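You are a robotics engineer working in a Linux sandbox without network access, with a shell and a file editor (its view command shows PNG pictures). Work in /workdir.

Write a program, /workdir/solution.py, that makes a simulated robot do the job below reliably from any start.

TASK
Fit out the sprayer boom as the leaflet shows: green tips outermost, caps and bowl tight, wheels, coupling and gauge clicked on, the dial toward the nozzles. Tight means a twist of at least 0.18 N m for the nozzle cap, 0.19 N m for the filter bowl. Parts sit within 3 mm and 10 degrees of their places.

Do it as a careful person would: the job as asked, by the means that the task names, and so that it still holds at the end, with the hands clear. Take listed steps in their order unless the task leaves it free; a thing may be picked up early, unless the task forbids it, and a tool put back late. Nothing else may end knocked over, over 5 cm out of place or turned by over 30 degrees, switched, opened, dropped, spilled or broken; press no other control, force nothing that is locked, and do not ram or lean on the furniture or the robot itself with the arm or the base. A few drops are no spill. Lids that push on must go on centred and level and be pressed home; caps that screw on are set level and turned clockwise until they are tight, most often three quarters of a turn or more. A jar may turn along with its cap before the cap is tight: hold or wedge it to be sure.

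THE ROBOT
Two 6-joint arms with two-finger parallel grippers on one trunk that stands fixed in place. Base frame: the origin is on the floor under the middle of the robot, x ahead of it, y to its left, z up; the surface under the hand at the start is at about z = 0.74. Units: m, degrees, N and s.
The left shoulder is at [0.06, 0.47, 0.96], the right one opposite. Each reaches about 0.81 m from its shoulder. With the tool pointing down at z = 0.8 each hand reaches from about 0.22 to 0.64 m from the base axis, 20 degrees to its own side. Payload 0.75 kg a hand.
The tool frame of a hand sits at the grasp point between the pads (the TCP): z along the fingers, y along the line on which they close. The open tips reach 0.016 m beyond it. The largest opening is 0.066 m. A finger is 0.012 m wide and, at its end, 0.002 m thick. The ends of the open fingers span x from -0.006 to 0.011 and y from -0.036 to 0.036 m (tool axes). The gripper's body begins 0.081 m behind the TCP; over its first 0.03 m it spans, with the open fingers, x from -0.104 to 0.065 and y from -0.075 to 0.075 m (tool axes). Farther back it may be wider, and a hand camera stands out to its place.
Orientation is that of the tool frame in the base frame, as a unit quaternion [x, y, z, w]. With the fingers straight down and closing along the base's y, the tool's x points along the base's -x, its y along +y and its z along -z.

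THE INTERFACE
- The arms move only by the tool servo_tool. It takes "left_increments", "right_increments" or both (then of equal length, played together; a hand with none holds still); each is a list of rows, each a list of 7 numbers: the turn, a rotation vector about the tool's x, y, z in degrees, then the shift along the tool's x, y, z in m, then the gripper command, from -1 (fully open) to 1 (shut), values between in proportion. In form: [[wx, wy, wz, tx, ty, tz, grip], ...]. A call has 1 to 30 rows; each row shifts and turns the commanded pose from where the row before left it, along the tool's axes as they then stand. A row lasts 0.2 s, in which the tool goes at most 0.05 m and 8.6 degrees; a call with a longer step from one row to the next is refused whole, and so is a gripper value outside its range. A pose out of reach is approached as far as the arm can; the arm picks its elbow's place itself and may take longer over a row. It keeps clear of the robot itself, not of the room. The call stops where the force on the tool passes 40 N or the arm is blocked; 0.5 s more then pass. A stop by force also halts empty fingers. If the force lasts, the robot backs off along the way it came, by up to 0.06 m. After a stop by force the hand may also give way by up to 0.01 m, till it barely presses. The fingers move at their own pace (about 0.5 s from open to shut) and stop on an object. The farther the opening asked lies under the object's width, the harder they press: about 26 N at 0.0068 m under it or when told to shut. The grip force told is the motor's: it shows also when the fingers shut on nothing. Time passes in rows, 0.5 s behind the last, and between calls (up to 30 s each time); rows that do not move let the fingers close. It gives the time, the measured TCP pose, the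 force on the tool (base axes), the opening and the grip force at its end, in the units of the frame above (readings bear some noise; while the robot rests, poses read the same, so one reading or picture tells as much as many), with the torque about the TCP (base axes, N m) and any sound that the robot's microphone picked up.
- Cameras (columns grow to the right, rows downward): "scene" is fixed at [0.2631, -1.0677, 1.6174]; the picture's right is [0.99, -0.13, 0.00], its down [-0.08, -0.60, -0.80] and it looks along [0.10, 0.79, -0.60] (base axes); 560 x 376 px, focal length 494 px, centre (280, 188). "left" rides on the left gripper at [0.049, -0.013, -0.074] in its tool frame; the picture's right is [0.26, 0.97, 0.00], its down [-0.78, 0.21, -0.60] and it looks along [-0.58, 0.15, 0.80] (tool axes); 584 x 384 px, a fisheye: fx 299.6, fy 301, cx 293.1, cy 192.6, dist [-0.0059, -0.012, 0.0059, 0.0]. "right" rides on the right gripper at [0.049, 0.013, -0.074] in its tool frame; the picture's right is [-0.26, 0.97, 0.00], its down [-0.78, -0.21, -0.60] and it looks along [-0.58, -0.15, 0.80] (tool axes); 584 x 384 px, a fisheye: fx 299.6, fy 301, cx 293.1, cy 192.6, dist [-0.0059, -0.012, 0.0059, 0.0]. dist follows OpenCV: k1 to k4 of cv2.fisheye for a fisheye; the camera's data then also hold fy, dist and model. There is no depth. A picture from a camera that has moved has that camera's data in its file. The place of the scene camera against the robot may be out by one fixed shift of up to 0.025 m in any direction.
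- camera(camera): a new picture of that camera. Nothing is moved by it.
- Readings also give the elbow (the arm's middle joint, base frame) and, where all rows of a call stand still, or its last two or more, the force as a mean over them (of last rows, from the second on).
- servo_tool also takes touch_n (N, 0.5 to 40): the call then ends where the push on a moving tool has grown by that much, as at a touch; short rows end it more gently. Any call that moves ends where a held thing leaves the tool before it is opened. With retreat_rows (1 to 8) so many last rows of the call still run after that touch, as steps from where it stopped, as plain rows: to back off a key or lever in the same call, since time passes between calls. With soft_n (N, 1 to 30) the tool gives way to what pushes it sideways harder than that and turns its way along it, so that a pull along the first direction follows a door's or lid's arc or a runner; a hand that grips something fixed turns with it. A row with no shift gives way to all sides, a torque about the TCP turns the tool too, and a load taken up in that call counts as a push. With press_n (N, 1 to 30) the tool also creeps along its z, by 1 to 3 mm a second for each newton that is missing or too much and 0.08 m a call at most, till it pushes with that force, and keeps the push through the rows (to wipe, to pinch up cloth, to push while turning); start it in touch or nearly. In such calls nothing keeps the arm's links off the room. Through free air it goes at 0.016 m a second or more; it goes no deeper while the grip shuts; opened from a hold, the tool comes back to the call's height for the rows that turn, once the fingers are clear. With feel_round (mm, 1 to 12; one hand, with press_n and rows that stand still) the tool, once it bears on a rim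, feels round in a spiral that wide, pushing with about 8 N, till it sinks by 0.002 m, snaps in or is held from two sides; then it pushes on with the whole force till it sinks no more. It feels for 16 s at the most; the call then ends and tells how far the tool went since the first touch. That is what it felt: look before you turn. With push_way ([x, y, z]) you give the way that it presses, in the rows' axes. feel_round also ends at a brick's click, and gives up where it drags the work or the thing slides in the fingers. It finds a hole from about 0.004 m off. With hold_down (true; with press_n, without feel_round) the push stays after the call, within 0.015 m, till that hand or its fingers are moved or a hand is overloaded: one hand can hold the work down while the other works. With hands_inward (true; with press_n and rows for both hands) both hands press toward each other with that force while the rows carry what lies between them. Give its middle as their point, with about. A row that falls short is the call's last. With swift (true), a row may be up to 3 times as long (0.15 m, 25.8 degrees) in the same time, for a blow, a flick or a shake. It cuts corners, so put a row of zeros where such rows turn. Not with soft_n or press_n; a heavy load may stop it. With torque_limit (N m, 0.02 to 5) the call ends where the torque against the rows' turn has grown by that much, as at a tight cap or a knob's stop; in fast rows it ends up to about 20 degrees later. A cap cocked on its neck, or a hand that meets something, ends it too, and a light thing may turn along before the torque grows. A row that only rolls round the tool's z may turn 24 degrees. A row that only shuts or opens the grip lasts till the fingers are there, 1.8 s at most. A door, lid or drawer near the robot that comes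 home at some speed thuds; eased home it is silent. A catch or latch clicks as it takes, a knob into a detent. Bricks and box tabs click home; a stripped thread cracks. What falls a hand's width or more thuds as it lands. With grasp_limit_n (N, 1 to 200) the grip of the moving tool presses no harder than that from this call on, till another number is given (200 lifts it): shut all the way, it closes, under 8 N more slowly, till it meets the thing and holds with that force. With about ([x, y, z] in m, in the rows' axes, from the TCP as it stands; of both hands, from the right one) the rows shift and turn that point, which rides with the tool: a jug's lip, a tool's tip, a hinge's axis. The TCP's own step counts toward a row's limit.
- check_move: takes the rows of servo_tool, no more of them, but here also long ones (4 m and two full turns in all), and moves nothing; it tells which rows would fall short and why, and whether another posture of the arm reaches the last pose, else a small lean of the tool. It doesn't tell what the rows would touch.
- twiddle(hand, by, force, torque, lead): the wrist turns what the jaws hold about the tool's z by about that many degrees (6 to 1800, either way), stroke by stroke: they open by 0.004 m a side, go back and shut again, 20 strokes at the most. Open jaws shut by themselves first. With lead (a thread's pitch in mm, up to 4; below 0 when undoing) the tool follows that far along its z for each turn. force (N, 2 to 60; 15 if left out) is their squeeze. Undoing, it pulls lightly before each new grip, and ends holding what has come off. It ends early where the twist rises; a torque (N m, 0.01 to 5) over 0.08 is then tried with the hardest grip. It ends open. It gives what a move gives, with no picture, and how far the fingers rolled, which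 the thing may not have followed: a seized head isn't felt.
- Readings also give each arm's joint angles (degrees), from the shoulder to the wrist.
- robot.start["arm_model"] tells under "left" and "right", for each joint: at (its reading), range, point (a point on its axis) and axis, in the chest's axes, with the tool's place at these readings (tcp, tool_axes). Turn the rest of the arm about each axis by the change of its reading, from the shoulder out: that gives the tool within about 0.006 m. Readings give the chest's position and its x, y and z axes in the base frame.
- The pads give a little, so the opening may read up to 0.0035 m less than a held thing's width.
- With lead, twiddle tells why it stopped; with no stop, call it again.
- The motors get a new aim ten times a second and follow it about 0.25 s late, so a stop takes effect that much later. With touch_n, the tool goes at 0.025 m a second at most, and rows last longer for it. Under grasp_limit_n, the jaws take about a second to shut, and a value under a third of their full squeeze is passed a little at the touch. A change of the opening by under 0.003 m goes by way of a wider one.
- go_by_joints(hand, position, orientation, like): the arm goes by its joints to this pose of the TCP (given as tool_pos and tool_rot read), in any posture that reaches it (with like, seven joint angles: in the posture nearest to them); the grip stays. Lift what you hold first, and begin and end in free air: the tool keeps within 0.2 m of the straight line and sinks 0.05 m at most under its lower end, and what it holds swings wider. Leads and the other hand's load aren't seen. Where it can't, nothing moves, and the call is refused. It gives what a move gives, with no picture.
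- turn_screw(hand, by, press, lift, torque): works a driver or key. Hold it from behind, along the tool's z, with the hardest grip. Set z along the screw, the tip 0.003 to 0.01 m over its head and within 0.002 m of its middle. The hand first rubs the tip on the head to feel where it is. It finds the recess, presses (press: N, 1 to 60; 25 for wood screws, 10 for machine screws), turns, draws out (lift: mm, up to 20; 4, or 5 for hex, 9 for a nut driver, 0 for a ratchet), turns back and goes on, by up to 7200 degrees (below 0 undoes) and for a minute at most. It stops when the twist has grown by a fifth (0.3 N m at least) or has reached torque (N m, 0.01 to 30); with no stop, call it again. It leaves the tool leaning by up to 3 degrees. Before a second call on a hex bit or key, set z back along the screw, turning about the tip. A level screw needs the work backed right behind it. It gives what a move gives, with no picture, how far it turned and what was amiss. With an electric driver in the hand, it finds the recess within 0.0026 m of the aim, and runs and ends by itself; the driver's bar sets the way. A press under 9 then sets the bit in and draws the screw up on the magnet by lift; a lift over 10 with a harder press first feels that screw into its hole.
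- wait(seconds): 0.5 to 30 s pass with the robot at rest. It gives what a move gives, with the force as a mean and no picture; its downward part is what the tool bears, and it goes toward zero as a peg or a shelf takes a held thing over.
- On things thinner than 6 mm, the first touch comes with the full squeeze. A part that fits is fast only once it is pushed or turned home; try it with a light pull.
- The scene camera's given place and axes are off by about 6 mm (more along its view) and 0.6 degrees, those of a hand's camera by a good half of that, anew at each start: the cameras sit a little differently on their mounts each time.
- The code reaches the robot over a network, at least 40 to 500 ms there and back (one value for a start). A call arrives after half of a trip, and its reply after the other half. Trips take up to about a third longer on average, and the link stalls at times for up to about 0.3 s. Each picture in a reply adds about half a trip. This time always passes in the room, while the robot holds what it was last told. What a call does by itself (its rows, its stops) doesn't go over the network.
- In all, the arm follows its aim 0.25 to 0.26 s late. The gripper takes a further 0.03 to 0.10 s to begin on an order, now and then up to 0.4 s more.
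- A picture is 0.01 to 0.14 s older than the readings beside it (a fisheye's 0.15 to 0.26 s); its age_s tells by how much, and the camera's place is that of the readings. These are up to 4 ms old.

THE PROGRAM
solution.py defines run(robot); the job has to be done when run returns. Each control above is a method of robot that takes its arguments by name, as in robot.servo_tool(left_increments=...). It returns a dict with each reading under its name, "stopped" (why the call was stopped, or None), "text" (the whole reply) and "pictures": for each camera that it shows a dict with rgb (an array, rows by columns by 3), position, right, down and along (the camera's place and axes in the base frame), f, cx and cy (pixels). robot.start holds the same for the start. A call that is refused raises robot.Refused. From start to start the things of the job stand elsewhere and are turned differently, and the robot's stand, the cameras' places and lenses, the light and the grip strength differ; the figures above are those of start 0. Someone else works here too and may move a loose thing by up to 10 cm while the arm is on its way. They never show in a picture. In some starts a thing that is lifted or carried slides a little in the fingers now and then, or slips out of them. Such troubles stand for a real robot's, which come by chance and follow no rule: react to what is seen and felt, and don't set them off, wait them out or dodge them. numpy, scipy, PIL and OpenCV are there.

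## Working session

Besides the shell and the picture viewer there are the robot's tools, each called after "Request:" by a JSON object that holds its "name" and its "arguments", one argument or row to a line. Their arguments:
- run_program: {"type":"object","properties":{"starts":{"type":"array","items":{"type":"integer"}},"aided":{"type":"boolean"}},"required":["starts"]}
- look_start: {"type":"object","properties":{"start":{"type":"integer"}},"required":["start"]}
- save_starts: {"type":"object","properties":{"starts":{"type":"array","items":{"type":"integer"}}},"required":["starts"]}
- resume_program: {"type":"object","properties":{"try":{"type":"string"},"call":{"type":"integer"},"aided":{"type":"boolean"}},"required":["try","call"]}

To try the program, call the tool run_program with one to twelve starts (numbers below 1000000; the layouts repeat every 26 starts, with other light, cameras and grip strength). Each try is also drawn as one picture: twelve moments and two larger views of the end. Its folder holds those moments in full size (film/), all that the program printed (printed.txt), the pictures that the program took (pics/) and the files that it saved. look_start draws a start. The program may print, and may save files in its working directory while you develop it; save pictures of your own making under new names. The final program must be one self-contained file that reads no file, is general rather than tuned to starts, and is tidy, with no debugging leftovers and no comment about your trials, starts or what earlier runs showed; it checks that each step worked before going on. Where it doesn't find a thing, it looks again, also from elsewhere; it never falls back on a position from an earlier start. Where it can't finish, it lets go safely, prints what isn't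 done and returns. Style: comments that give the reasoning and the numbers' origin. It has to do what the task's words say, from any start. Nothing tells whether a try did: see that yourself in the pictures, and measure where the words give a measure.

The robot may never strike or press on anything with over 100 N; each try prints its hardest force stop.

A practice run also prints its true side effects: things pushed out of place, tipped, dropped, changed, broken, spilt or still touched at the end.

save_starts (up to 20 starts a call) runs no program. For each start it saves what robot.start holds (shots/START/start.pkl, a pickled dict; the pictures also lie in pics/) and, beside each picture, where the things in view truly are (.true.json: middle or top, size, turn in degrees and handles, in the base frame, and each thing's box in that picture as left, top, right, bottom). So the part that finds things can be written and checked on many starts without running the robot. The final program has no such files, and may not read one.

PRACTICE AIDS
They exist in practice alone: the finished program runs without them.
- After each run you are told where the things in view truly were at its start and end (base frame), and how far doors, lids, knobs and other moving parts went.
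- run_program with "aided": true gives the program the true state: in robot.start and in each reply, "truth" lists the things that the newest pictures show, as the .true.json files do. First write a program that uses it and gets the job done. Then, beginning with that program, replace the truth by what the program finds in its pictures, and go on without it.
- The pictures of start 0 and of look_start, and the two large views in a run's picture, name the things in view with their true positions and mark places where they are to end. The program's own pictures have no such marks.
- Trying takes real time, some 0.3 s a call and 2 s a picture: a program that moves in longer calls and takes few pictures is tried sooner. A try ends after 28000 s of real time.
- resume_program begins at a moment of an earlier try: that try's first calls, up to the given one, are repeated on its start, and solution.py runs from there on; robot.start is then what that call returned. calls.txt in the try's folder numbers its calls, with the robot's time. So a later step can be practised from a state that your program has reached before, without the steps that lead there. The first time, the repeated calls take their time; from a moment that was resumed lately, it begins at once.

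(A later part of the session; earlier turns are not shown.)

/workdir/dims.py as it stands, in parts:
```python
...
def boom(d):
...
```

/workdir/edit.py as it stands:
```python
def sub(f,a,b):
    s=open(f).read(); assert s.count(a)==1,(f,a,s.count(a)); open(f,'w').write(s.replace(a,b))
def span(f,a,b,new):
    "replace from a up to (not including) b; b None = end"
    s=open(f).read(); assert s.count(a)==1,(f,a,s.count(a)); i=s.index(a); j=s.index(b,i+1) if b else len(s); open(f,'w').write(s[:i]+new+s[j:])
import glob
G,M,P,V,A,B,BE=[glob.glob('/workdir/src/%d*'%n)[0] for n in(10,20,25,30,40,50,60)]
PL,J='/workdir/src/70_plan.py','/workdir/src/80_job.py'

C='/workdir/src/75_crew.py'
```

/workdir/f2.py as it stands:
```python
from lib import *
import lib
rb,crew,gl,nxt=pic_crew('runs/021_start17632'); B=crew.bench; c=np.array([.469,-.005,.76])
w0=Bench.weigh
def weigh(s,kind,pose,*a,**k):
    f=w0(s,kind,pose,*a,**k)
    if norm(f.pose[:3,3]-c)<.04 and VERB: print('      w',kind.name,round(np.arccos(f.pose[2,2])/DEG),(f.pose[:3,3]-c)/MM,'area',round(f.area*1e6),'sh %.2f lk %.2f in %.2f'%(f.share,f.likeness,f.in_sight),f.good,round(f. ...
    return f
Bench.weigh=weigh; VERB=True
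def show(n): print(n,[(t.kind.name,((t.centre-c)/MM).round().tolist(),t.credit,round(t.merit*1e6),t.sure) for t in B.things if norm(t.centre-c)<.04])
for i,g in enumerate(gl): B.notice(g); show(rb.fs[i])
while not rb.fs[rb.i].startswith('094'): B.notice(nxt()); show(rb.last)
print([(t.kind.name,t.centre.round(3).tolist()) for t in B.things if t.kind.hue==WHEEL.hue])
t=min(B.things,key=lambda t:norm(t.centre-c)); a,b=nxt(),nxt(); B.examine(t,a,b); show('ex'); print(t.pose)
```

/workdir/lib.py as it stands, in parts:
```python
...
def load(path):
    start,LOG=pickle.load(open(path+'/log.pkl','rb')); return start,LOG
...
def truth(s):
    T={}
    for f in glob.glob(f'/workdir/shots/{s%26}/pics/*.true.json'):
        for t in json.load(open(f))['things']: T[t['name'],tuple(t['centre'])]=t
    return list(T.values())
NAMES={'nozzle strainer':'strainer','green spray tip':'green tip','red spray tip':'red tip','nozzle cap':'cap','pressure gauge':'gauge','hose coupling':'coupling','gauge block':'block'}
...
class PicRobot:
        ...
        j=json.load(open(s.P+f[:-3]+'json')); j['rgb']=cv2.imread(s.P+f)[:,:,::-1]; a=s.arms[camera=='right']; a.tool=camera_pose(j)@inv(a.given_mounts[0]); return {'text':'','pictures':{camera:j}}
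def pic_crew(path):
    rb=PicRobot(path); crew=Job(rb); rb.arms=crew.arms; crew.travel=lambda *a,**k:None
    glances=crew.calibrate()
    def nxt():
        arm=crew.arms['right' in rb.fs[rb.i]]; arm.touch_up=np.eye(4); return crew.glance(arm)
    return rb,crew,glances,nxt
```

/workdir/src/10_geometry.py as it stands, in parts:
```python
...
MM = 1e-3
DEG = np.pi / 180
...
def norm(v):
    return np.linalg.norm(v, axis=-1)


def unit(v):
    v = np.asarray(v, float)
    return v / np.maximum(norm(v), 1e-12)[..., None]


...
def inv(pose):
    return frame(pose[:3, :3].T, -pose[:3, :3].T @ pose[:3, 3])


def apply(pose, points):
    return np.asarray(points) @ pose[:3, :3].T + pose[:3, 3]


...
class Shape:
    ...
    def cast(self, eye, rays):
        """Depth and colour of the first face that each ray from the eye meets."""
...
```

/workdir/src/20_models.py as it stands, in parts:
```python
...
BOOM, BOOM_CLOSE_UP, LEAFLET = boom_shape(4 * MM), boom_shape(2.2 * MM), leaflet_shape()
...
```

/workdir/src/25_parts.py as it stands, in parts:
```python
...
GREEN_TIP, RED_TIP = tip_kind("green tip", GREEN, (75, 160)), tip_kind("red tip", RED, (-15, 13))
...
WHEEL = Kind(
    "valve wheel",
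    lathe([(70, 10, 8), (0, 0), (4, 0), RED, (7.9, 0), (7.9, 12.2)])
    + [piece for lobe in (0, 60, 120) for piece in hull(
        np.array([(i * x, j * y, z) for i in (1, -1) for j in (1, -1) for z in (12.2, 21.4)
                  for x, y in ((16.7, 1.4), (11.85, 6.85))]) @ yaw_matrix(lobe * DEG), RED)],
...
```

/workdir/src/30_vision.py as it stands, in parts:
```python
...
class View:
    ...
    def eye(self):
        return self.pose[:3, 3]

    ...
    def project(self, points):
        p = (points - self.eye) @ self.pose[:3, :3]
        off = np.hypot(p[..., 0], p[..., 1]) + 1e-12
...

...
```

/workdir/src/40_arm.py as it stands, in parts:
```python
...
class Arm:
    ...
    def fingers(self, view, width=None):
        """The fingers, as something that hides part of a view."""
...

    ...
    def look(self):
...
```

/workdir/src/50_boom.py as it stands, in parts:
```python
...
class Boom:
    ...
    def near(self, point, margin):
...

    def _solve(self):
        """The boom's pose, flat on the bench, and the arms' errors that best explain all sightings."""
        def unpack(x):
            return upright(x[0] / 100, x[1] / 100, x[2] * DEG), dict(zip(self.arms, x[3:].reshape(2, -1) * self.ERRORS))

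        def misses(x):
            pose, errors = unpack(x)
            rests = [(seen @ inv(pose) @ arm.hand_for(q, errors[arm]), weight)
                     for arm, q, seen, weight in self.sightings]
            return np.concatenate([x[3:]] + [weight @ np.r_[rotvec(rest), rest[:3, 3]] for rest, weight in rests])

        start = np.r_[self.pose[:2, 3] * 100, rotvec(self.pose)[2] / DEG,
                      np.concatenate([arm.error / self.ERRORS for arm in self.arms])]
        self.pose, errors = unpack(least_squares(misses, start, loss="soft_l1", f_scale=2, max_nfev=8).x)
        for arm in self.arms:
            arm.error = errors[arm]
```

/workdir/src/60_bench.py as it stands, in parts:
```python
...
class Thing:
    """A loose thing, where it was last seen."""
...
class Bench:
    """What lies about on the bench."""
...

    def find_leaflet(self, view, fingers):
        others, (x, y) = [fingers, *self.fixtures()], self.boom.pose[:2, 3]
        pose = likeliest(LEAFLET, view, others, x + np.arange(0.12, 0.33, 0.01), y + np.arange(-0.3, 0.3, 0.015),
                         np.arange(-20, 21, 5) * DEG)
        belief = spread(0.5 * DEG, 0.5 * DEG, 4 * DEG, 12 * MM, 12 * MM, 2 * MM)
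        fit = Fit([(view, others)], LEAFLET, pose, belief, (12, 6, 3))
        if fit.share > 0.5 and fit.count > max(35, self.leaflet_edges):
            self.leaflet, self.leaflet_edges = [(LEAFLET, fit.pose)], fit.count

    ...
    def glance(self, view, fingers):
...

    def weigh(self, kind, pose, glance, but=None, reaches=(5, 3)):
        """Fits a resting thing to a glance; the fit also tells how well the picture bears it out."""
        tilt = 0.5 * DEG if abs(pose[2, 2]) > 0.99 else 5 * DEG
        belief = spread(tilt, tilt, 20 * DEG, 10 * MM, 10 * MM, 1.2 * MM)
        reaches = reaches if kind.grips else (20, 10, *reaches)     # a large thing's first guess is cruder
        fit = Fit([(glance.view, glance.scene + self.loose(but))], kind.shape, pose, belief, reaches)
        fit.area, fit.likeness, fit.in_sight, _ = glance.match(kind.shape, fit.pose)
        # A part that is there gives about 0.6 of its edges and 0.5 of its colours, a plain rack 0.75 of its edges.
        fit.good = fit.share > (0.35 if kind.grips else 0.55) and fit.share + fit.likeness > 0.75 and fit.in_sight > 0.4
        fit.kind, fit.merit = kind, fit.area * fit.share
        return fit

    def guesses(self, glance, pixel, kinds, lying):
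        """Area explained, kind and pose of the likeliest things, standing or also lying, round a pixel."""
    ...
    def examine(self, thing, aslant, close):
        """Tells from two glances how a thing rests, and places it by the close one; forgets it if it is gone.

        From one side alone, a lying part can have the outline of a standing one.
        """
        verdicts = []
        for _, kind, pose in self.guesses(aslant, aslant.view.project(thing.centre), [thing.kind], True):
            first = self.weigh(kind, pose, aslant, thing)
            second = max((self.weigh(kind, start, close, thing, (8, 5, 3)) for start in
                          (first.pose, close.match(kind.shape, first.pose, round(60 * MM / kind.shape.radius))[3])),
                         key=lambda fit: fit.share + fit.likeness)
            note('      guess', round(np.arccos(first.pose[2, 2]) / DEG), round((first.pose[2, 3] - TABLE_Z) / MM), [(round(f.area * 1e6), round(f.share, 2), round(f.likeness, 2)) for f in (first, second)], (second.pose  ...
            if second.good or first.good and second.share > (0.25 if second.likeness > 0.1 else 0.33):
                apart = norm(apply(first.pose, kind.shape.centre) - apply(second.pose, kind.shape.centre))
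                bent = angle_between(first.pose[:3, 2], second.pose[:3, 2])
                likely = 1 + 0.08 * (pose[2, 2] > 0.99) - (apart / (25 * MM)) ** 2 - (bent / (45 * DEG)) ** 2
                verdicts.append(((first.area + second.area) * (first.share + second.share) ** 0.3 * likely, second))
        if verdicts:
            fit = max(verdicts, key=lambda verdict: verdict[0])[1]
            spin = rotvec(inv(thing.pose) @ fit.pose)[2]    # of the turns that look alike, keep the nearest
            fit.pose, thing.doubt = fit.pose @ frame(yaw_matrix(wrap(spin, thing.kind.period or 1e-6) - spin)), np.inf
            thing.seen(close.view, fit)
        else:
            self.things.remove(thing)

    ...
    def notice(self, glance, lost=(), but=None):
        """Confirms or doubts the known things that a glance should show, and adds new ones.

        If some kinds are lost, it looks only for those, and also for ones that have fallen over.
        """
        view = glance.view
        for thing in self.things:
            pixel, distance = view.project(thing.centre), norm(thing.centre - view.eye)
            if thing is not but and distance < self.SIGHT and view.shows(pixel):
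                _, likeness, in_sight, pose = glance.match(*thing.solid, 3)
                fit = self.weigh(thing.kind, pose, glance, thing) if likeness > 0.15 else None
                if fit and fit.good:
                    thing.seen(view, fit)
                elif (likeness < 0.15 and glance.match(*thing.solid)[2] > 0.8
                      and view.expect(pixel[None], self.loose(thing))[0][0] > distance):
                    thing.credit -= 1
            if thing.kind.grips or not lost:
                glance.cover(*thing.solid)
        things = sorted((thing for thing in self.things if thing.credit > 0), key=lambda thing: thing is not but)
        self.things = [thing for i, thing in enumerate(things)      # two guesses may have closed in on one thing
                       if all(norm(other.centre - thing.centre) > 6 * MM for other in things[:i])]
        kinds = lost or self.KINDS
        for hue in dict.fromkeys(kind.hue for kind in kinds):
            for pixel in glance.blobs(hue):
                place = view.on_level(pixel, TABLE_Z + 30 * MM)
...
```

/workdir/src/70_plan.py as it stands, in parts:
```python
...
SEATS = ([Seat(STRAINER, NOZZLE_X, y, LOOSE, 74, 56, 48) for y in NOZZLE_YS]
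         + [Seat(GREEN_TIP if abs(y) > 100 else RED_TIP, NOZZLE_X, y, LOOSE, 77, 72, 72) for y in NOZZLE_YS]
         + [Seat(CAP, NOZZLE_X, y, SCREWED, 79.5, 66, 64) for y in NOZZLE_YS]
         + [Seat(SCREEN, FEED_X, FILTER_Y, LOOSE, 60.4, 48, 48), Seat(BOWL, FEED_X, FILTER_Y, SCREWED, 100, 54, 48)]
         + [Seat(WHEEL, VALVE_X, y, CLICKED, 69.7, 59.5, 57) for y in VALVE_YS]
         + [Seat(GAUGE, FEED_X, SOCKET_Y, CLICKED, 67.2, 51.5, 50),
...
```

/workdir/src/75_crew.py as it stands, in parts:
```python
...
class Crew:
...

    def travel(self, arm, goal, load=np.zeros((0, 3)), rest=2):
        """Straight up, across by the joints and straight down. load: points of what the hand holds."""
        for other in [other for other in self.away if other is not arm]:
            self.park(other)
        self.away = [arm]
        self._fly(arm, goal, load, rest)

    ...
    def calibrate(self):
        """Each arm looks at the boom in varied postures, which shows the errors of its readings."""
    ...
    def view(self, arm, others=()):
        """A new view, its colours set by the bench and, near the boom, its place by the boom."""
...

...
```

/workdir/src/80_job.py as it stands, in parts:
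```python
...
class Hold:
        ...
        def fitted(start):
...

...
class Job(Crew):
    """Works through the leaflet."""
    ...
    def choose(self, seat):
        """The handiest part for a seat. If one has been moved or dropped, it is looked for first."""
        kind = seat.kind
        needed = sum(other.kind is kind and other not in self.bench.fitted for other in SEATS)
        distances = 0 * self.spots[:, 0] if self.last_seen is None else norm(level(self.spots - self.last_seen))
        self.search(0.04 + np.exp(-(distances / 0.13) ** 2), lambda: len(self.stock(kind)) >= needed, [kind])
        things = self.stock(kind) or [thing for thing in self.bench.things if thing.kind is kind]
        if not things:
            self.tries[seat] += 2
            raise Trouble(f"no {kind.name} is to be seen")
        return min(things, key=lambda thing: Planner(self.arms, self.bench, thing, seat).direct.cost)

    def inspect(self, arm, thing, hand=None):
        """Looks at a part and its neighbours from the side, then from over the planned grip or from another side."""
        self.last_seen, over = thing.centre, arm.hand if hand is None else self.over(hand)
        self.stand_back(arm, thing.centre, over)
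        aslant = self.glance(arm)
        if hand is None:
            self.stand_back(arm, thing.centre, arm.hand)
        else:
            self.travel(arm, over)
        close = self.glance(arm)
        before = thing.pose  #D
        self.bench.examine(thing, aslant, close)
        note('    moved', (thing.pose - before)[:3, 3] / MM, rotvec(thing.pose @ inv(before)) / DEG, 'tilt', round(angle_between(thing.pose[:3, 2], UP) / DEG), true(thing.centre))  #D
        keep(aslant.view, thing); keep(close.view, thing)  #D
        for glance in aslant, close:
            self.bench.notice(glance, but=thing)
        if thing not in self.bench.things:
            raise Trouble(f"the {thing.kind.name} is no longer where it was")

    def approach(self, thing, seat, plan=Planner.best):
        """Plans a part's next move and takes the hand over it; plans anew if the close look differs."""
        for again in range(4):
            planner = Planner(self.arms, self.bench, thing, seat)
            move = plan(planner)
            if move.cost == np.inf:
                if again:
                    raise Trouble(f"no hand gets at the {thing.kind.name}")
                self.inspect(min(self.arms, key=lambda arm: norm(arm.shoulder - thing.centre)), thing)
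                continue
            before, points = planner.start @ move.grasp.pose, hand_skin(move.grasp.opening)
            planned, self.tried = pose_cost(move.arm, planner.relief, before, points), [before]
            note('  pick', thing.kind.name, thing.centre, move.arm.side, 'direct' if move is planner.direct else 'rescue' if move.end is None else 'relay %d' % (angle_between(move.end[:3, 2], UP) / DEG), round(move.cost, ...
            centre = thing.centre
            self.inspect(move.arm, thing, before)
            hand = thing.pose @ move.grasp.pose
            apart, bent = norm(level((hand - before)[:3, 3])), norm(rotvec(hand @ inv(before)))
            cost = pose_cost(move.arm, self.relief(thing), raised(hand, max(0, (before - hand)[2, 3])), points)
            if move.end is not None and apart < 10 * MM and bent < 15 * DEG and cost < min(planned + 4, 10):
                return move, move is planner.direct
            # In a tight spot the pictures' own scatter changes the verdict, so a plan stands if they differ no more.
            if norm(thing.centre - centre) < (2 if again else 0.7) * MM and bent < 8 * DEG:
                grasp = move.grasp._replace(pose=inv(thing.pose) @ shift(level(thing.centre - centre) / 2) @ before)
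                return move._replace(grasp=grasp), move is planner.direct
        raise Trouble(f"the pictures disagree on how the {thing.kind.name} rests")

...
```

```bash
cd /workdir && sed -n 1,238p src/10_geometry.py; sed -n 1,80p src/20_models.py
```

```text
"""Fits out the sprayer boom: strainers, tips, caps, screen, bowl, wheels, gauge, coupling, in the leaflet's order.

The parts leave about a millimetre of play, while the arms' readings are out by several millimetres and degrees.
So everything is measured with the hand cameras, by fitting solid models of the things to edges in the pictures:

- The boom, seen in varied postures, gives its own place and the errors of each arm (Boom, Crew.calibrate).
- The loose things are found and kept track of, and each is looked at again just before it is gripped (Bench).
- Grasps are chosen against a height map. A part that no one grasp can take to its seat is set down on the way,
  to change hands or to be stood up (Planner).
- A held part is measured in the fingers before it is set on, as it may have slid (Hold).
- A seat counts as done once a picture shows its part at home and, where they apply, the twist has been felt or
  the catch heard. If not, the step is tried again (Job).
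"""

import collections
import contextlib
import copy
import functools
import itertools
import re

import cv2
import numpy as np
from scipy.optimize import least_squares
from scipy.spatial import ConvexHull
from scipy.spatial.transform import Rotation

MM = 1e-3
DEG = np.pi / 180
EX, EY, UP = np.eye(3)


# ---------------------------------------------------------------- geometry
# Poses are 4 x 4 matrices, in metres; angles are in radians.

def norm(v):
    return np.linalg.norm(v, axis=-1)


def unit(v):
    v = np.asarray(v, float)
    return v / np.maximum(norm(v), 1e-12)[..., None]


def level(v):
    """The horizontal share of a vector."""
    return np.asarray(v, float) * [1, 1, 0]


def rot(vector):
    return Rotation.from_rotvec(vector).as_matrix()


def rotvec(matrix):
    return Rotation.from_matrix(matrix[:3, :3]).as_rotvec()


def yaw_matrix(a):
    return np.array([[np.cos(a), -np.sin(a), 0], [np.sin(a), np.cos(a), 0], [0, 0, 1]])


def pitch_matrix(a):
    return np.array([[np.cos(a), 0, np.sin(a)], [0, 1, 0], [-np.sin(a), 0, np.cos(a)]])


def angle_between(a, b):
    return np.arccos(np.clip(unit(a) @ unit(b), -1, 1))


def swing(a, b):
    """The shortest turn that takes direction a to direction b."""
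    return rot(unit(np.cross(a, b) + 1e-12 * EX) * angle_between(a, b))


def wrap(angle, period=2 * np.pi):
    return (angle + period / 2) % period - period / 2


def frame(turn=np.eye(3), place=(0, 0, 0)):
    pose = np.eye(4)
    pose[:3, :3], pose[:3, 3] = turn, place
    return pose


def shift(offset):
    return frame(place=offset)


def raised(pose, height):
    return shift(UP * height) @ pose


def inv(pose):
    return frame(pose[:3, :3].T, -pose[:3, :3].T @ pose[:3, 3])


def apply(pose, points):
    return np.asarray(points) @ pose[:3, :3].T + pose[:3, 3]


def turn_about(point, turn):
    return frame(turn, point - turn @ point)


def grid(*axes):
    return np.stack(np.meshgrid(*axes, indexing="ij"), -1).reshape(-1, len(axes))


def spread(*deviations):
    """The information matrix of independent errors with these deviations."""
    return np.diag(1 / np.square(deviations))


# ---------------------------------------------------------------- solids

def lathe(profile, at=(0, 0, 0), axis=UP):
    """Cone faces from a profile in mm.

    The profile lists (radius, height) points, up the outside and in over the
    top; a colour between them paints the faces that follow.
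    """
    faces, last, colour = [], None, None
    for entry in profile:
        if len(entry) == 3:
            colour = entry
            continue
        if last is not None:
            faces.append(("cone", np.multiply(at, MM), axis, np.multiply([*last, *entry], MM), colour))
        last = entry
    return faces


def hull(corners, colour):
    return [("hull", np.multiply(corners, MM), colour)]


def box(xs, ys, zs, colour):
    return hull(list(itertools.product(xs, ys, zs)), colour)


class Shape:
    """A rigid thing of cone faces and convex blocks, to be seen along rays."""

    SIDE_SHADE = 0.62   # a wall's brightness against a top's, lit from above

    def __init__(self, pieces, spacing):
        cones = [p[1:] for p in pieces if p[0] == "cone"]
        self.origin, self.axis, profile, colour = (
            np.array([c[i] for c in cones], float).reshape(-1, n) for i, n in enumerate((3, 3, 4, 3)))
        self.r0, self.z0, self.r1, self.z1 = profile.T
        self.length = np.hypot(self.r1 - self.r0, self.z1 - self.z0)
        # Each face is the line n_r * r + n_z * z = offset, turned round its axis.
        self.n_r, self.n_z = (self.z1 - self.z0) / self.length, (self.r0 - self.r1) / self.length
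        self.offset = self.n_r * self.r0 + self.n_z * self.z0
        self.colour = colour * self._shade(self.n_z * self.axis[:, 2])
        self.blocks = []
        edges = self._rims(spacing)
        for _, corners, paint in (p for p in pieces if p[0] == "hull"):
            edges += self._add_block(corners, paint, spacing)
        self.points, self.tangents = (np.concatenate(e) for e in zip(*edges))
        counts = np.where(abs(self.n_r) > 0.1, np.round(self.length / spacing), 0).astype(int)
        self.limb_face = np.repeat(np.arange(len(counts)), counts)
        self.limb_share = np.concatenate([(np.arange(n) + 0.5) / max(n, 1) for n in [0, *counts]])
        self.centre = (self.points.min(0) + self.points.max(0)) / 2
        self.radius = norm(self.points - self.centre).max() + spacing

    def _shade(self, upward):
        return (self.SIDE_SHADE + (1 - self.SIDE_SHADE) * np.clip(upward, 0, 1))[:, None]

    def _rims(self, spacing):
        rims = {}
        for origin, axis, *ends in zip(self.origin, self.axis, self.r0, self.z0, self.r1, self.z1):
            for r, z in (ends[:2], ends[2:]):
                turn = np.linspace(0, 2 * np.pi, int(2 * np.pi * r / spacing), endpoint=False)
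                out = np.c_[np.cos(turn), np.sin(turn), 0 * turn] @ swing(UP, axis).T
                rims[(*origin, r, z)] = (origin + z * axis + r * out, np.cross(axis, out))
        return list(rims.values())

    def _add_block(self, corners, paint, spacing):
        body = ConvexHull(corners)
        planes = np.unique(body.equations.round(8), axis=0)
        self.blocks.append((planes, np.multiply(paint, self._shade(planes[:, 2]))))
        on_plane = abs(corners @ planes[:, :3].T + planes[:, 3]) < 1e-6
        edges = []
        for i, j in itertools.combinations(range(len(corners)), 2):
            normals = planes[on_plane[i] & on_plane[j], :3]
            if len(normals) > 1 and (normals @ normals.T).min() < 0.9:
                line = corners[j] - corners[i]
                share = np.linspace(0, 1, int(norm(line) / spacing + 0.37) + 2)[1:-1, None]
                edges.append((corners[i] + share * line, unit(line) + 0 * share))
        return edges

    def cast(self, eye, rays):
        """Depth and colour of the first face that each ray from the eye meets."""
        depth, colour = np.full(len(rays), np.inf), np.zeros((len(rays), 3))
        if len(self.r0):
            start = eye - self.origin
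            z, dz = (start * self.axis).sum(1), rays @ self.axis.T
            a, b, c = 1 - dz ** 2, rays @ start.T - z * dz, (start ** 2).sum(1) - z ** 2
            k, dk, weight = self.offset - self.n_z * z, -self.n_z * dz, self.n_r ** 2 + 1e-10
            qa, qb, qc = weight * a - dk ** 2, weight * b - k * dk, weight * c - k ** 2
            ray, face = np.nonzero((qb ** 2 * (1 + 1e-12) > qa * qc) & (qa != 0))
            qa, qb, a, b, dz = (v[ray, face] for v in (qa, qb, a, b, dz))
            found = np.full((len(rays), len(z)), np.inf)
            for sign in (-1, 1):
                t = (sign * np.sqrt(abs(qb ** 2 - qa * qc[face])) - qb) / qa
                out = np.sqrt(abs(a * t * t + 2 * b * t + c[face])) - self.r0[face]
                up = z[face] + t * dz - self.z0[face]
                along = up * self.n_r[face] - out * self.n_z[face]
                hit = ((t > 0) & (along >= 0) & (along <= self.length[face])
                       & (abs(out * self.n_r[face] + up * self.n_z[face]) < 1e-5))
                found[ray[hit], face[hit]] = np.minimum(found[ray[hit], face[hit]], t[hit])
            depth, colour = found.min(1), self.colour[found.argmin(1)]
        for planes, paints in self.blocks:
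            closing = rays @ planes[:, :3].T + 1e-12
            t = -(planes[:, :3] @ eye + planes[:, 3]) / closing
            entries = np.where(closing < 0, t, -np.inf)
            enter, leave = entries.max(1), np.where(closing > 0, t, np.inf).min(1)
            hit = (enter > 0) & (enter < leave) & (enter < depth)
            depth[hit], colour[hit] = enter[hit], paints[entries[hit].argmax(1)]
        return depth, colour

    def edges(self, eye):
        """Points and tangents of all rims, creases and outlines, seen from the eye."""
        i, share = self.limb_face, self.limb_share
        axis, start = self.axis[i], eye - self.origin[i]
        height = (start * axis).sum(1)
        toward = start - height[:, None] * axis
        cos = (self.offset[i] - self.n_z[i] * height) / (self.n_r[i] * norm(toward) + 1e-12)
        cos, toward = np.clip(cos, -1, 1)[:, None], unit(toward)
        dr, dz = (self.r1 - self.r0)[i, None], (self.z1 - self.z0)[i, None]
        points, tangents = [self.points], [self.tangents]
        for side in (-1, 1):
            out = cos * toward + side * np.sqrt(1 - cos ** 2) * np.cross(axis, toward)
            line = dr * out + dz * axis
            points.append(self.origin[i] + self.r0[i, None] * out + self.z0[i, None] * axis + share[:, None] * line)
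            tangents.append(unit(line))
        return np.concatenate(points), np.concatenate(tangents)


# ---------------------------------------------------------------- the things
# Sizes are in mm, measured on the parts. Colours are those of a top face in a
# picture scaled so that the bench is TABLE.

TABLE, PLATE, WHITE, STEEL = (185, 185, 185), (85, 90, 100), (240, 240, 240), (290, 290, 290)
BLACK, HOLE, FINGER, BRASS, BORE = (28, 28, 29), (4, 4, 4), (42, 42, 42), (225, 180, 85), (90, 55, 15)
BLUE, RED, GREEN, YELLOW, ORANGE = (75, 125, 198), (218, 60, 48), (90, 140, 65), (232, 188, 58), (228, 115, 48)
MESH, SMOKE, GREY, RIM, WOOD = (170, 170, 172), (118, 112, 102), (142, 144, 150), (275, 275, 275), (203, 191, 156)

TABLE_Z = 0.74
PIXEL_CENTRE = 0.5      # the given centre counts from a pixel's corner

# The boom's frame: on the bench under the plate's middle, x from the nozzles
# toward the feed pipe, y toward the coupling.
PLATE_HALF = (78.5, 194.5)
NOZZLE_X, FEED_X, VALVE_X = -37, 47, 6
NOZZLE_YS, VALVE_YS = (150, 50, -50, -150), (100, -100)
FILTER_Y, SOCKET_Y, PLUG_Y = 42, -32, 165


def about(middle, half):
    return middle - half, middle + half


def boom_shape(spacing):
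    pipe_z = 32.2
    pieces = box(about(0, PLATE_HALF[0]), about(0, PLATE_HALF[1]), (0, 10), PLATE)
    pieces += box((-76.3, -63.7), about(0, 42.2), (9, 10.3), WHITE)
    for x, y in [(NOZZLE_X, y) for y in (-125, -26, 26, 125)] + [(FEED_X, 122), (FEED_X, -72)]:
        pieces += box(about(x, 14.8), about(y, 6.8), (10, 44), WHITE)
    for y in NOZZLE_YS:
        pieces += box(about(NOZZLE_X, 12.6), about(y, 11.6), (18.5, 46), BLACK)
        pieces += lathe([BLACK, (10.4, 46), (10.4, 73.4), (7.6, 73.4), HOLE, (7.6, 47), (0, 47)], (NOZZLE_X, y, 0))
    for y in VALVE_YS:
        pieces += lathe([BLACK, (0, 7.4), (11.4, 7.4), (11.4, 15.8), (9.5, 15.8), STEEL, (9.5, 179.3), BLACK,
                         (11.4, 179.3), (11.4, 187.5), (0, 187.5)], (NOZZLE_X, 0, pipe_z), np.sign(y) * EY)
        pieces += lathe([BLACK, (8.5, NOZZLE_X), (8.5, FEED_X)], (0, y, pipe_z), EX)
        pieces += box(about(VALVE_X, 12.4), about(y, 11.5), (19.2, 49.2), BLACK)
        pieces += lathe([BRASS, (8.8, 49.2), (8.8, 56.9), (3.7, 56.9), (3.7, 68.7), (2.7, 69.7), (0, 69.7)],
                        (VALVE_X, y, 0))
    pieces += lathe([BLACK, (0, -111.7), (9.3, -111.7), (9.3, PLUG_Y)], (FEED_X, 0, pipe_z), EY)
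    pieces += lathe([BLACK, (22.7, 10), (22.7, 47.2), (17.5, 47.2), (17.5, 59.4), (15.5, 59.4), HOLE, (15.5, 52),
                     (10.4, 52), (10.4, 60.4), BLACK, (0, 60.4)], (FEED_X, FILTER_Y, 0))
    pieces += lathe([BRASS, (12.2, 10), (12.2, 48), (13.1, 48), (13.1, 49.8), (10.9, 51.4), (10.9, 66.2),
                     (9.9, 67.2), (6.2, 67.2), BORE, (6.2, 50), (0, 50)], (FEED_X, SOCKET_Y, 0))
    pieces += lathe([BRASS, (12.6, 10), (12.6, 51), (6.8, 51), (6.8, 70.4), (5.3, 71.9), (0, 71.9)],
                    (FEED_X, PLUG_Y, 0))
    return Shape(pieces, spacing)


def leaflet_shape():
    """An A3 sheet that leans back by 30 degrees, with the two dark drawings of its last row."""
    def sheet(corners, front, colour):
        return hull(np.array([(x, y, z) for y, z in corners for x in (front, 1)]) @ pitch_matrix(30 * DEG).T, colour)

    return Shape(sheet(itertools.product(about(0, 210), (6, 308)), 0, STEEL)
                 + sheet(itertools.product((-194, -56), (23, 79)), -0.1, PLATE)
                 + sheet(((95, 39), (79, 68), (-43, 53), (-35, 21)), -0.1, PLATE), 6 * MM)


BOOM, BOOM_CLOSE_UP, LEAFLET = boom_shape(4 * MM), boom_shape(2.2 * MM), leaflet_shape()

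# The hand's frame has the tool's axes and lies midway between the fingers'
# end edges, which are 16 mm beyond the TCP and 3.5 mm toward the camera.
HAND_IN_TOOL = shift([3.5 * MM, 0, 16 * MM])
FULL_OPENING = 66 * MM

# One finger of a shut hand: a wedge whose inner face falls back by 5.5
# degrees, on a thicker root.
FINGER_WEDGE = ([(x, y, 0) for x in (-4.93, 4.93) for y in (0, 1.76)]
                + [(x, y, -53) for x in (-23.3, 15.75) for y in (5.09, 24.89)])
FINGER_ROOT = [(x, y, z) for y in (4.5, 29)
               for x, z in ((-24, -52), (16, -52), (26, -60), (27, -76), (20, -101), (-38, -101))]


def finger_pair(corners, opening):
    return [piece for side in (1, -1)
            for piece in hull([(x, side * (y + opening / MM / 2), z) for x, y, z in corners], FINGER)]
```

```bash
cd /workdir && export OMP_NUM_THREADS=1 && df -h . | tail -1; python3 - <<'E'
from lib import *
import collections
d=collections.defaultdict(list)
for p in sorted(glob.glob('runs/0*_start*')):
    if int(p[5:8])>=13 and os.path.isdir(p+'/pics') and len(os.listdir(p+'/pics'))>60: d[int(p.split('start')[1])%26].append(p[5:].replace('_start',':'))
for k in sorted(d): print(k,*d[k])
E
grep -n "guess\|moved" runs/018_start142/note.txt | head -8; ls runs/018_start142/pics | wc -l; grep -c camera runs/018_start142/calls.txt
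```

```text
/dev/vda        252G  9.4G   72G  12% /
0 014:26 017:130
1 013:27 015:53 016:105 016:53 016:79 017:131
2 013:28 017:132 020:2 021:403288 021:692772
3 014:29 017:133 021:336963
4 013:30 015:56 016:56 017:134 021:17632
5 013:31 015:57 016:109 016:57 016:83 017:135 021:358571 021:489169
6 013:6 017:136
7 017:137
8 014:34 017:138 019:8
9 014:35 017:139
10 017:140
11 015:37 017:141
12 013:38 015:64 015:90 016:116 016:64 018:142 021:763840
13 013:13 015:39 015:65 018:143 021:670085
14 013:14 018:144
15 013:15 015:41 018:145 021:236667
16 013:16 015:42 018:146 021:876892
17 013:43 015:69 018:147 020:17 021:495473
18 013:44 015:70 016:122 016:70 016:96 018:148
19 014:19 018:149 019:19
20 014:20 018:150
21 014:21 018:151 021:993325
22 014:22 018:152
23 014:23 018:153
24 014:24 019:24 020:24
25 019:25
24:[67]       guess 0 10 [(296, (0.6), (1.0)), (290, (0.51), (0.99))] [-0.09  0.25 -0.13] 1
25:[67]       guess 102 20 [(298, (0.72), (1.01)), (257, (0.44), (0.87))] [ 0.51 -2.57  1.87] 25
26:[67]       guess 102 20 [(298, (0.71), (1.01)), (257, (0.42), (0.87))] [ 0.48 -2.59  1.9 ] 23
27:[67]       guess 37 12 [(270, (0.45), (0.97)), (276, (0.4), (0.98))] [-1.42 -0.4  -0.46] 4
28:[67]       guess 180 32 [(264, (0.38), (0.9)), (283, (0.65), (0.94))] [ 2.25 -1.93 -0.17] 19
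29:[67]       guess 37 12 [(268, (0.58), (0.98)), (276, (0.42), (0.98))] [-1.53  0.24 -0.86] 12
30:[67]     moved [-0.43 -0.13 -0.2 ] [ 0.15 -0.05  0.  ] tilt 0 
51:[90]       guess 0 0 [(261, (0.65), (0.75)), (-319, (0.0), (-0.89))] [ 2.14 -8.14  0.  ] 0
388
191
```

```bash
cd /workdir && export OMP_NUM_THREADS=1 && python3 - <<'E'
from edit import *
span('lib.py','def pic_crew(path):',None,'''def pic_crew(path):
    rb=PicRobot(path); crew=Job(rb); rb.arms=crew.arms; crew.travel=lambda *a,**k:None
    if not os.path.exists(path+'/cal2.pkl'):
        crew.calibrate(); pickle.dump((rb.i,crew.boom.pose,[(a.error,a.mount) for a in crew.arms],[p for _,p in crew.bench.leaflet]),open(path+'/cal2.pkl','wb'))
    n,crew.boom.pose,c,l=pickle.load(open(path+'/cal2.pkl','rb')); crew.bench.leaflet=[(LEAFLET,p) for p in l]; rb.i=0; glances=[]
    for a,(e,m) in zip(crew.arms,c): a.error,a.mount=e,m
    for _ in range(n):
        arm=crew.arms['right' in rb.fs[rb.i]]; v=arm.look(); glances.append(crew.bench.glance(v,arm.fingers(v)))
    def nxt():
        arm=crew.arms['right' in rb.fs[rb.i]]; arm.touch_up=np.eye(4); return crew.glance(arm)
    return rb,crew,glances,nxt
def all_runs(layouts=range(26)):
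    return [p for p in sorted(glob.glob('runs/0*_start*')) if int(p[5:8])>=13 and int(p.split('start')[1])%26 in layouts and os.path.isdir(p+'/pics') and len(os.listdir(p+'/pics'))>40
            and (os.path.exists(p+'/log.pkl') or os.path.exists('shots/%s/start.pkl'%p.split('start')[1]))]
''')
E
cat > f3.py <<'E'
from lib import *
from multiprocessing import Pool
def overlap(B,shape,pose):
    pose=inv(B.boom.pose)@pose; c=apply(pose,shape.centre); sp=apply(pose,shape.points)-c; d=BOOM.cast(c,unit(sp))[0]
    return (d/norm(sp)).min(), (norm(sp)-d).max()/MM, np.mean(d<norm(sp)-1.5*MM)
w0=Bench.weigh
def job(path):
    rb,crew,gl,nxt=pic_crew(path); B=crew.bench; T=truth(int(path.split('start')[1])); out=[]
    def weigh(s,kind,pose,*a,**k):
        f=w0(s,kind,pose,*a,**k); c=apply(f.pose,kind.shape.centre)
        if f.good and B.boom.near(c,20*MM):
            t=min(T,key=lambda t:norm(t['centre']-c)); out.append((path,kind.name,NAMES.get(t['name'],t['name']),norm(t['centre']-c)/MM,*overlap(B,kind.shape,f.pose)))
        return f
    Bench.weigh=weigh
    for g in gl: B.notice(g)
    return out
if __name__=='__main__':
    R=sum(Pool(2).map(job,all_runs([4,12,13,5,6,15,16,17]),1),[]); pickle.dump(R,open('r3.pkl','wb')); print(len(R))
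E
python3 -c "
from lib import *
print([p for p in sorted(glob.glob('runs/021*')) if p not in all_runs()])"
```

```text
['runs/021_start236667', 'runs/021_start336963', 'runs/021_start358571', 'runs/021_start403288', 'runs/021_start489169', 'runs/021_start495473', 'runs/021_start670085', 'runs/021_start692772', 'runs/021_start763840', 'runs/021_start876892', 'runs/021_start993325']
```

Request:
{"name": "save_starts", "arguments": {
  "starts": [358571,495473,692772,236667,763840,403288,993325,489169,336963,876892,670085]
}}

```text
shots/358571: start.pkl, pics/000_scene.true.json, pics/000_right.true.json, pics/000_left.true.json
shots/495473: start.pkl, pics/000_scene.true.json, pics/000_right.true.json, pics/000_left.true.json
shots/692772: start.pkl, pics/000_scene.true.json, pics/000_right.true.json, pics/000_left.true.json
shots/236667: start.pkl, pics/000_scene.true.json, pics/000_right.true.json, pics/000_left.true.json
shots/763840: start.pkl, pics/000_scene.true.json, pics/000_right.true.json, pics/000_left.true.json
shots/403288: start.pkl, pics/000_scene.true.json, pics/000_right.true.json, pics/000_left.true.json
shots/993325: start.pkl, pics/000_scene.true.json, pics/000_right.true.json, pics/000_left.true.json
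shots/489169: start.pkl, pics/000_scene.true.json, pics/000_right.true.json, pics/000_left.true.json
shots/336963: start.pkl, pics/000_scene.true.json, pics/000_right.true.json, pics/000_left.true.json
shots/876892: start.pkl, pics/000_scene.true.json, pics/000_right.true.json, pics/000_left.true.json
shots/670085: start.pkl, pics/000_scene.true.json, pics/000_right.true.json, pics/000_left.true.json
```

```bash
cd /workdir && export OMP_NUM_THREADS=1 && time python3 f3.py && python3 - <<'E'
from lib import *
R=pickle.load(open('r3.pkl','rb'))
ok=[r for r in R if r[1]==r[2] and r[3]<5]; bad=[r for r in R if r[1]!=r[2] or r[3]>=15]
print(len(ok),len(bad))
print('true: ratio',np.percentile([min(r[4],9) for r in ok],[0,.5,1,2,5,10]),'mm',np.percentile([max(r[5],-99) for r in ok],[100,99.5,99,98,95]))
for r in sorted(ok,key=lambda r:r[4])[:6]: print(r[0][5:],r[1],np.round(r[3:],2))
print()
for r in bad[:60]: print(r[0][5:],r[1],'|',r[2],np.round(r[3:],2))
E
```

```text
Still running in the background as job /tmp/bash_jobs.1000/53a10c09cfa6 (pid 27954).
```

```bash
cat /tmp/bash_jobs.1000/53a10c09cfa6/stdout /tmp/bash_jobs.1000/53a10c09cfa6/stderr | cut -c1-140 | head -80
```

```text
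569
369 84
true: ratio [0.97 0.97 0.97 0.98 0.98 0.99] mm [0.32 0.31 0.3  0.25 0.19]
015_start64 red tip [1.84 0.97 0.32 0.  ]
015_start39 red tip [4.47 0.97 0.32 0.  ]
013_start38 red tip [2.16 0.97 0.31 0.  ]
015_start64 red tip [1.88 0.97 0.31 0.  ]
015_start39 red tip [4.77 0.98 0.29 0.  ]
015_start64 red tip [2.24 0.98 0.27 0.  ]

013_start16 valve wheel | red tip [10.69  0.3  13.79  0.25]
013_start30 valve wheel | red tip [13.06  0.45 10.26  0.15]
013_start30 valve wheel | red tip [12.39  0.35 12.58  0.19]
013_start30 red tip | red tip [15.31  0.82  2.14  0.04]
013_start30 red tip | red tip [19.64  0.46  6.35  0.15]
013_start30 valve wheel | red tip [8.52 0.99 0.18 0.  ]
013_start30 valve wheel | red tip [8.43 0.99 0.2  0.  ]
013_start38 valve wheel | red tip [6.62 0.52 9.17 0.15]
013_start38 valve wheel | red tip [6.56 0.51 9.42 0.14]
013_start43 coupling | valve wheel [95.37  1.    0.12  0.  ]
013_start43 coupling | valve wheel [ 89.71   2.68 -22.92   0.  ]
013_start43 coupling | valve wheel [ 89.5    2.75 -23.8    0.  ]
013_start43 coupling | valve wheel [ 89.64   2.74 -23.76   0.  ]
013_start43 coupling | valve wheel [ 88.99   2.71 -23.29   0.  ]
013_start43 coupling | valve wheel [ 89.74   2.74 -23.74   0.  ]
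013_start43 coupling | valve wheel [ 88.99   2.72 -23.45   0.  ]
013_start43 coupling | valve wheel [ 89.35   2.75 -23.84   0.  ]
015_start42 valve wheel | red tip [ 9.02  0.3  13.67  0.25]
015_start56 red tip | red tip [15.27  0.8   2.4   0.06]
015_start56 red tip | red tip [16.24  0.85  1.74  0.03]
015_start56 red tip | red tip [15.19  0.72  3.29  0.09]
015_start56 red tip | red tip [20.18  0.44  6.56  0.16]
015_start56 red tip | red tip [18.83  0.12 10.36  0.4 ]
015_start56 red tip | red tip [15.    0.27  8.51  0.24]
015_start56 red tip | red tip [21.09  0.84  1.91  0.04]
015_start65 valve wheel | red tip [6.89 0.99 0.19 0.  ]
015_start69 coupling | valve wheel [94.53  1.    0.06  0.  ]
015_start69 coupling | valve wheel [ 88.97   2.67 -22.81   0.  ]
015_start69 coupling | valve wheel [ 88.68   2.75 -23.81   0.  ]
015_start69 coupling | valve wheel [ 89.75   2.74 -23.77   0.  ]
015_start69 coupling | valve wheel [ 88.56   2.75 -23.84   0.  ]
015_start69 coupling | valve wheel [ 88.25   2.69 -22.98   0.  ]
015_start69 coupling | valve wheel [ 88.67   2.74 -23.68   0.  ]
015_start69 coupling | valve wheel [ 88.72   2.72 -23.46   0.  ]
015_start69 coupling | valve wheel [ 88.62   2.75 -23.83   0.  ]
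015_start69 coupling | valve wheel [ 88.92   2.73 -23.54   0.  ]
015_start90 valve wheel | red tip [8.69 0.5  9.69 0.14]
015_start90 valve wheel | red tip [9.1  0.5  9.69 0.15]
016_start116 valve wheel | red tip [6.88 0.56 8.51 0.14]
016_start56 red tip | red tip [15.72  0.82  2.12  0.04]
016_start56 red tip | red tip [20.87  0.52  5.66  0.13]
016_start56 red tip | red tip [17.09  0.76  2.86  0.07]
017_start134 valve wheel | red tip [16.15  0.59  8.13  0.19]
017_start134 valve wheel | red tip [14.03  0.64  7.08  0.11]
017_start134 red tip | red tip [15.83  0.82  2.11  0.04]
017_start134 red tip | red tip [19.41  0.45  6.49  0.15]
018_start147 coupling | valve wheel [93.47  1.    0.05  0.  ]
018_start147 coupling | valve wheel [ 87.17   2.72 -23.49   0.  ]
018_start147 coupling | valve wheel [ 87.08   2.74 -23.7    0.  ]
018_start147 coupling | valve wheel [ 88.16   2.73 -23.54   0.  ]
018_start147 coupling | valve wheel [ 87.14   2.73 -23.6    0.  ]
018_start147 coupling | valve wheel [ 87.81   2.75 -23.86   0.  ]
018_start147 coupling | valve wheel [ 87.25   2.76 -24.04   0.  ]
020_start17 valve wheel | red tip [8.37 0.99 0.08 0.  ]
020_start17 coupling | valve wheel [95.12  1.    0.03  0.  ]
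020_start17 coupling | valve wheel [ 89.86   2.71 -23.36   0.  ]
020_start17 coupling | valve wheel [ 89.95   2.75 -23.84   0.  ]
020_start17 coupling | valve wheel [ 90.14   2.74 -23.69   0.  ]
020_start17 coupling | valve wheel [ 90.     2.76 -23.95   0.  ]
020_start17 coupling | valve wheel [ 89.63   2.71 -23.27   0.  ]

real	12m45.920s
user	24m26.224s
sys	0m9.474s
```

```bash
cd /workdir && export OMP_NUM_THREADS=1 && cat > ed17.py <<'E'
from edit import *
sub(B,'''    def _solve(self):''','''    def leaves_room(self, shape, pose):
        """Whether a thing keeps out of the pipes, which could hide half of a wrong guess.

        A fifth of its radius, 2 mm or more, is allowed for the error of a fit.
        """
        centre, points = (apply(inv(self.pose) @ pose, local) for local in (shape.centre, shape.points))
        spokes = points[points[:, 2] > 11 * MM] - centre    # those above the plate
        return (BOOM.cast(centre, unit(spokes))[0] > 0.8 * norm(spokes)).all()

    def _solve(self):''')
sub(BE,'''        fit.good = fit.share > (0.35 if kind.grips else 0.55) and fit.share + fit.likeness > 0.75 and fit.in_sight > 0.4
''','''        fit.good = (fit.share > (0.35 if kind.grips else 0.55) and fit.share + fit.likeness > 0.75
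                    and fit.in_sight > 0.4 and self.boom.leaves_room(kind.shape, fit.pose))
''')
sub(BE,'''    def find_leaflet(self''','''    def missing(self, kind):
        """Whether fewer parts of a kind are known than the boom takes."""
        known = [thing.kind for thing in (*self.things, *self.fitted.values())]
        return known.count(kind) < [seat.kind for seat in SEATS].count(kind)

    def find_leaflet(self''')
sub(BE,'''        """Tells from two glances how a thing rests, and places it by the close one; forgets it if it is gone.

        From one side alone, a lying part can have the outline of a standing one.
        """
        verdicts = []
        for _, kind, pose in self.guesses(aslant, aslant.view.project(thing.centre), [thing.kind], True):
''','''        """Tells from two glances how a thing rests, and places it by the close one; forgets it if it is gone.

        From one side alone, a lying part can have the outline of a standing one.
        If a part of the same colour is missing, the thing may also turn out to be that.
        """
        pixel, verdicts = aslant.view.project(thing.centre), []
        kinds = [kind for kind in self.KINDS if kind is thing.kind or kind.hue == thing.kind.hue and self.missing(kind)]
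        for _, kind, pose in [guess for kind in kinds for guess in self.guesses(aslant, pixel, [kind], True)]:
''')
sub(BE,'''                likely = 1 + 0.08 * (pose[2, 2] > 0.99) - (apart / (25 * MM)) ** 2 - (bent / (45 * DEG)) ** 2
''','''                likely = (1 + 0.08 * (pose[2, 2] > 0.99) - 0.1 * (kind is not thing.kind)
                          - (apart / (25 * MM)) ** 2 - (bent / (45 * DEG)) ** 2)
''')
sub(BE,'''            fit = max(verdicts, key=lambda verdict: verdict[0])[1]
''','''            fit = max(verdicts, key=lambda verdict: verdict[0])[1]
            if fit.kind is not thing.kind:
                self.things.remove(thing)
                thing = Thing(fit.kind, fit.pose)
                self.things.append(thing)
''')
sub(J,'''            self.tries[seat] += 2
''','''            self.tries[seat] += 2
            for thing in list(self.bench.things):       # one of them may have been taken for another kind
                if thing.kind.hue == kind.hue and thing in self.bench.things:
                    self.inspect(self.nearest_arm(thing), thing)
''')
sub(J,'''                self.inspect(min(self.arms, key=lambda arm: norm(arm.shoulder - thing.centre)), thing)
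''','''                self.inspect(self.nearest_arm(thing), thing)
''')
sub(J,'''is no longer where it was")''','''is not where it was thought to be")''')
sub(C,'''    def travel(self, arm''','''    def nearest_arm(self, thing):
        return min(self.arms, key=lambda arm: norm(arm.shoulder - thing.centre))

    def travel(self, arm''')
E
python3 ed17.py && python3 f2.py 2>&1 | grep -v "^      w" | awk 'NR<4||NR>24' | cut -c1-200
```

```text
004_left.png [('valve wheel', [-8.0, -1.0, 1.0], 1, 171, False)]
006_left.png [('valve wheel', [-8.0, -1.0, 1.0], 1, 171, False)]
009_left.png [('valve wheel', [-8.0, -1.0, 1.0], 1, 171, False)]
072_left.png [('valve wheel', [-8.0, -1.0, 1.0], 1, 171, False)]
076_left.png [('valve wheel', [-8.0, -1.0, 1.0], 1, 171, False)]
081_left.png [('valve wheel', [-8.0, -1.0, 1.0], 1, 171, False)]
085_right.png [('valve wheel', [-8.0, -1.0, 1.0], 1, 171, False)]
087_right.png [('valve wheel', [-8.0, -1.0, 1.0], 1, 171, False)]
090_right.png [('valve wheel', [-8.0, -1.0, 1.0], 1, 171, False)]
[('valve wheel', [0.461, -0.006, 0.761]), ('red tip', [0.561, 0.047, 0.751]), ('valve wheel', [0.488, -0.344, 0.751]), ('valve wheel', [0.382, -0.37, 0.751])]
ex [('red tip', [3.0, 2.0, 1.0], 1, 184, False)]
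[[ 0.97 -0.22  0.    0.46]
 [ 0.22  0.97  0.   -0.01]
 [-0.   -0.    1.    0.75]
 [ 0.    0.    0.    1.  ]]
```

```bash
cd /workdir && export OMP_NUM_THREADS=1 && cp src/60_bench.py bak/60_bench_ed17.py && cat > f4.py <<'E'
from lib import *
import lib
from multiprocessing import Pool
SRC=open('bak/60_bench_ed17.py').read()
def variant(v):
    s=SRC
    def r(a,b):
        nonlocal s; assert s.count(a)==1,a; s=s.replace(a,b)
    if v==0: r(" and self.boom.leaves_room(kind.shape, fit.pose)","")
    if v>=2:
        r("            pixel, distance = view.project(thing.centre), norm","            fit = None\n            pixel, distance = view.project(thing.centre), norm")
        r("            if thing.kind.grips or not lost:","            if (thing.sure or not fit or fit.good) if thing.kind.grips else not lost:")
    if v>=3: r("kind, fit.area * fit.share\n","kind, fit.area * fit.share * (fit.in_sight ** 0.25 if kind.grips else 1)\n")
    g=dict(vars(lib)); exec(s,g); return g['Bench']
VS={v:variant(v) for v in (0,2,3)}
def job(path):
    rb,crew,gl,nxt=pic_crew(path); T=truth(int(path.split('start')[1])); res={}
    gl+=[nxt() for _ in range(4)]
    for v,Bn in VS.items():
        B=Bn(crew.boom); B.leaflet=crew.bench.leaflet; B.KINDS=RED_TIP,WHEEL,GREEN_TIP
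        for g in gl: g.covered[:]=0; B.notice(g)
        out=[]
        for th in B.things:
            t=min(T,key=lambda t:norm(t['centre']-th.centre)); out.append((th.kind.name,NAMES.get(t['name'],t['name']),round(norm(t['centre']-th.centre)/MM,1),bool(th.sure),B.boom.near(th.centre,20*MM)))
        res[v]=out
    return path,res
if __name__=='__main__':
    R=Pool(2).map(job,all_runs([4,12,13,5,6,15,16,17]),1); pickle.dump(R,open('r4.pkl','wb'))
    for v in VS:
        A=[(p[5:],)+o for p,r in R for o in r[v]]
        good=lambda a:a[1]==a[2] and a[3]<8
        print('V',v,'true sure',sum(good(a) and a[4] for a in A),'true unsure',sum(good(a) and not a[4] for a in A),'false off boom',sum(not good(a) and not a[5] for a in A))
        for a in A:
            if not good(a) and (a[5] or a[1]!=a[2] and a[3]<20): print('   ',*a)
E
time python3 f4.py
```

```text
V 0 true sure 225 true unsure 7 false off boom 1
    013_start30 red tip red tip 13.8 True True
    015_start56 red tip red tip 20.2 True True
    016_start56 red tip red tip 14.3 True True
    017_start134 red tip red tip 14.9 True True
    018_start146 red tip red tip 29.6 True True
    021_start17632 valve wheel red tip 6.3 True True
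    021_start17632 red tip red tip 15.3 True True
V 2 true sure 226 true unsure 7 false off boom 1
    013_start30 red tip red tip 13.8 True True
    015_start56 red tip red tip 20.2 True True
    016_start56 red tip red tip 14.3 True True
    017_start134 red tip red tip 14.9 True True
    018_start146 red tip red tip 29.6 True True
    021_start17632 red tip red tip 15.3 True True
V 3 true sure 226 true unsure 7 false off boom 1
    013_start30 red tip red tip 13.8 True True
    015_start56 red tip red tip 20.2 True True
    016_start56 red tip red tip 14.3 True True
    017_start134 red tip red tip 14.9 True True
    018_start146 red tip red tip 29.6 True True
    021_start17632 red tip red tip 15.3 True True
real	3m52.850s
user	7m28.708s
sys	0m4.120s
```

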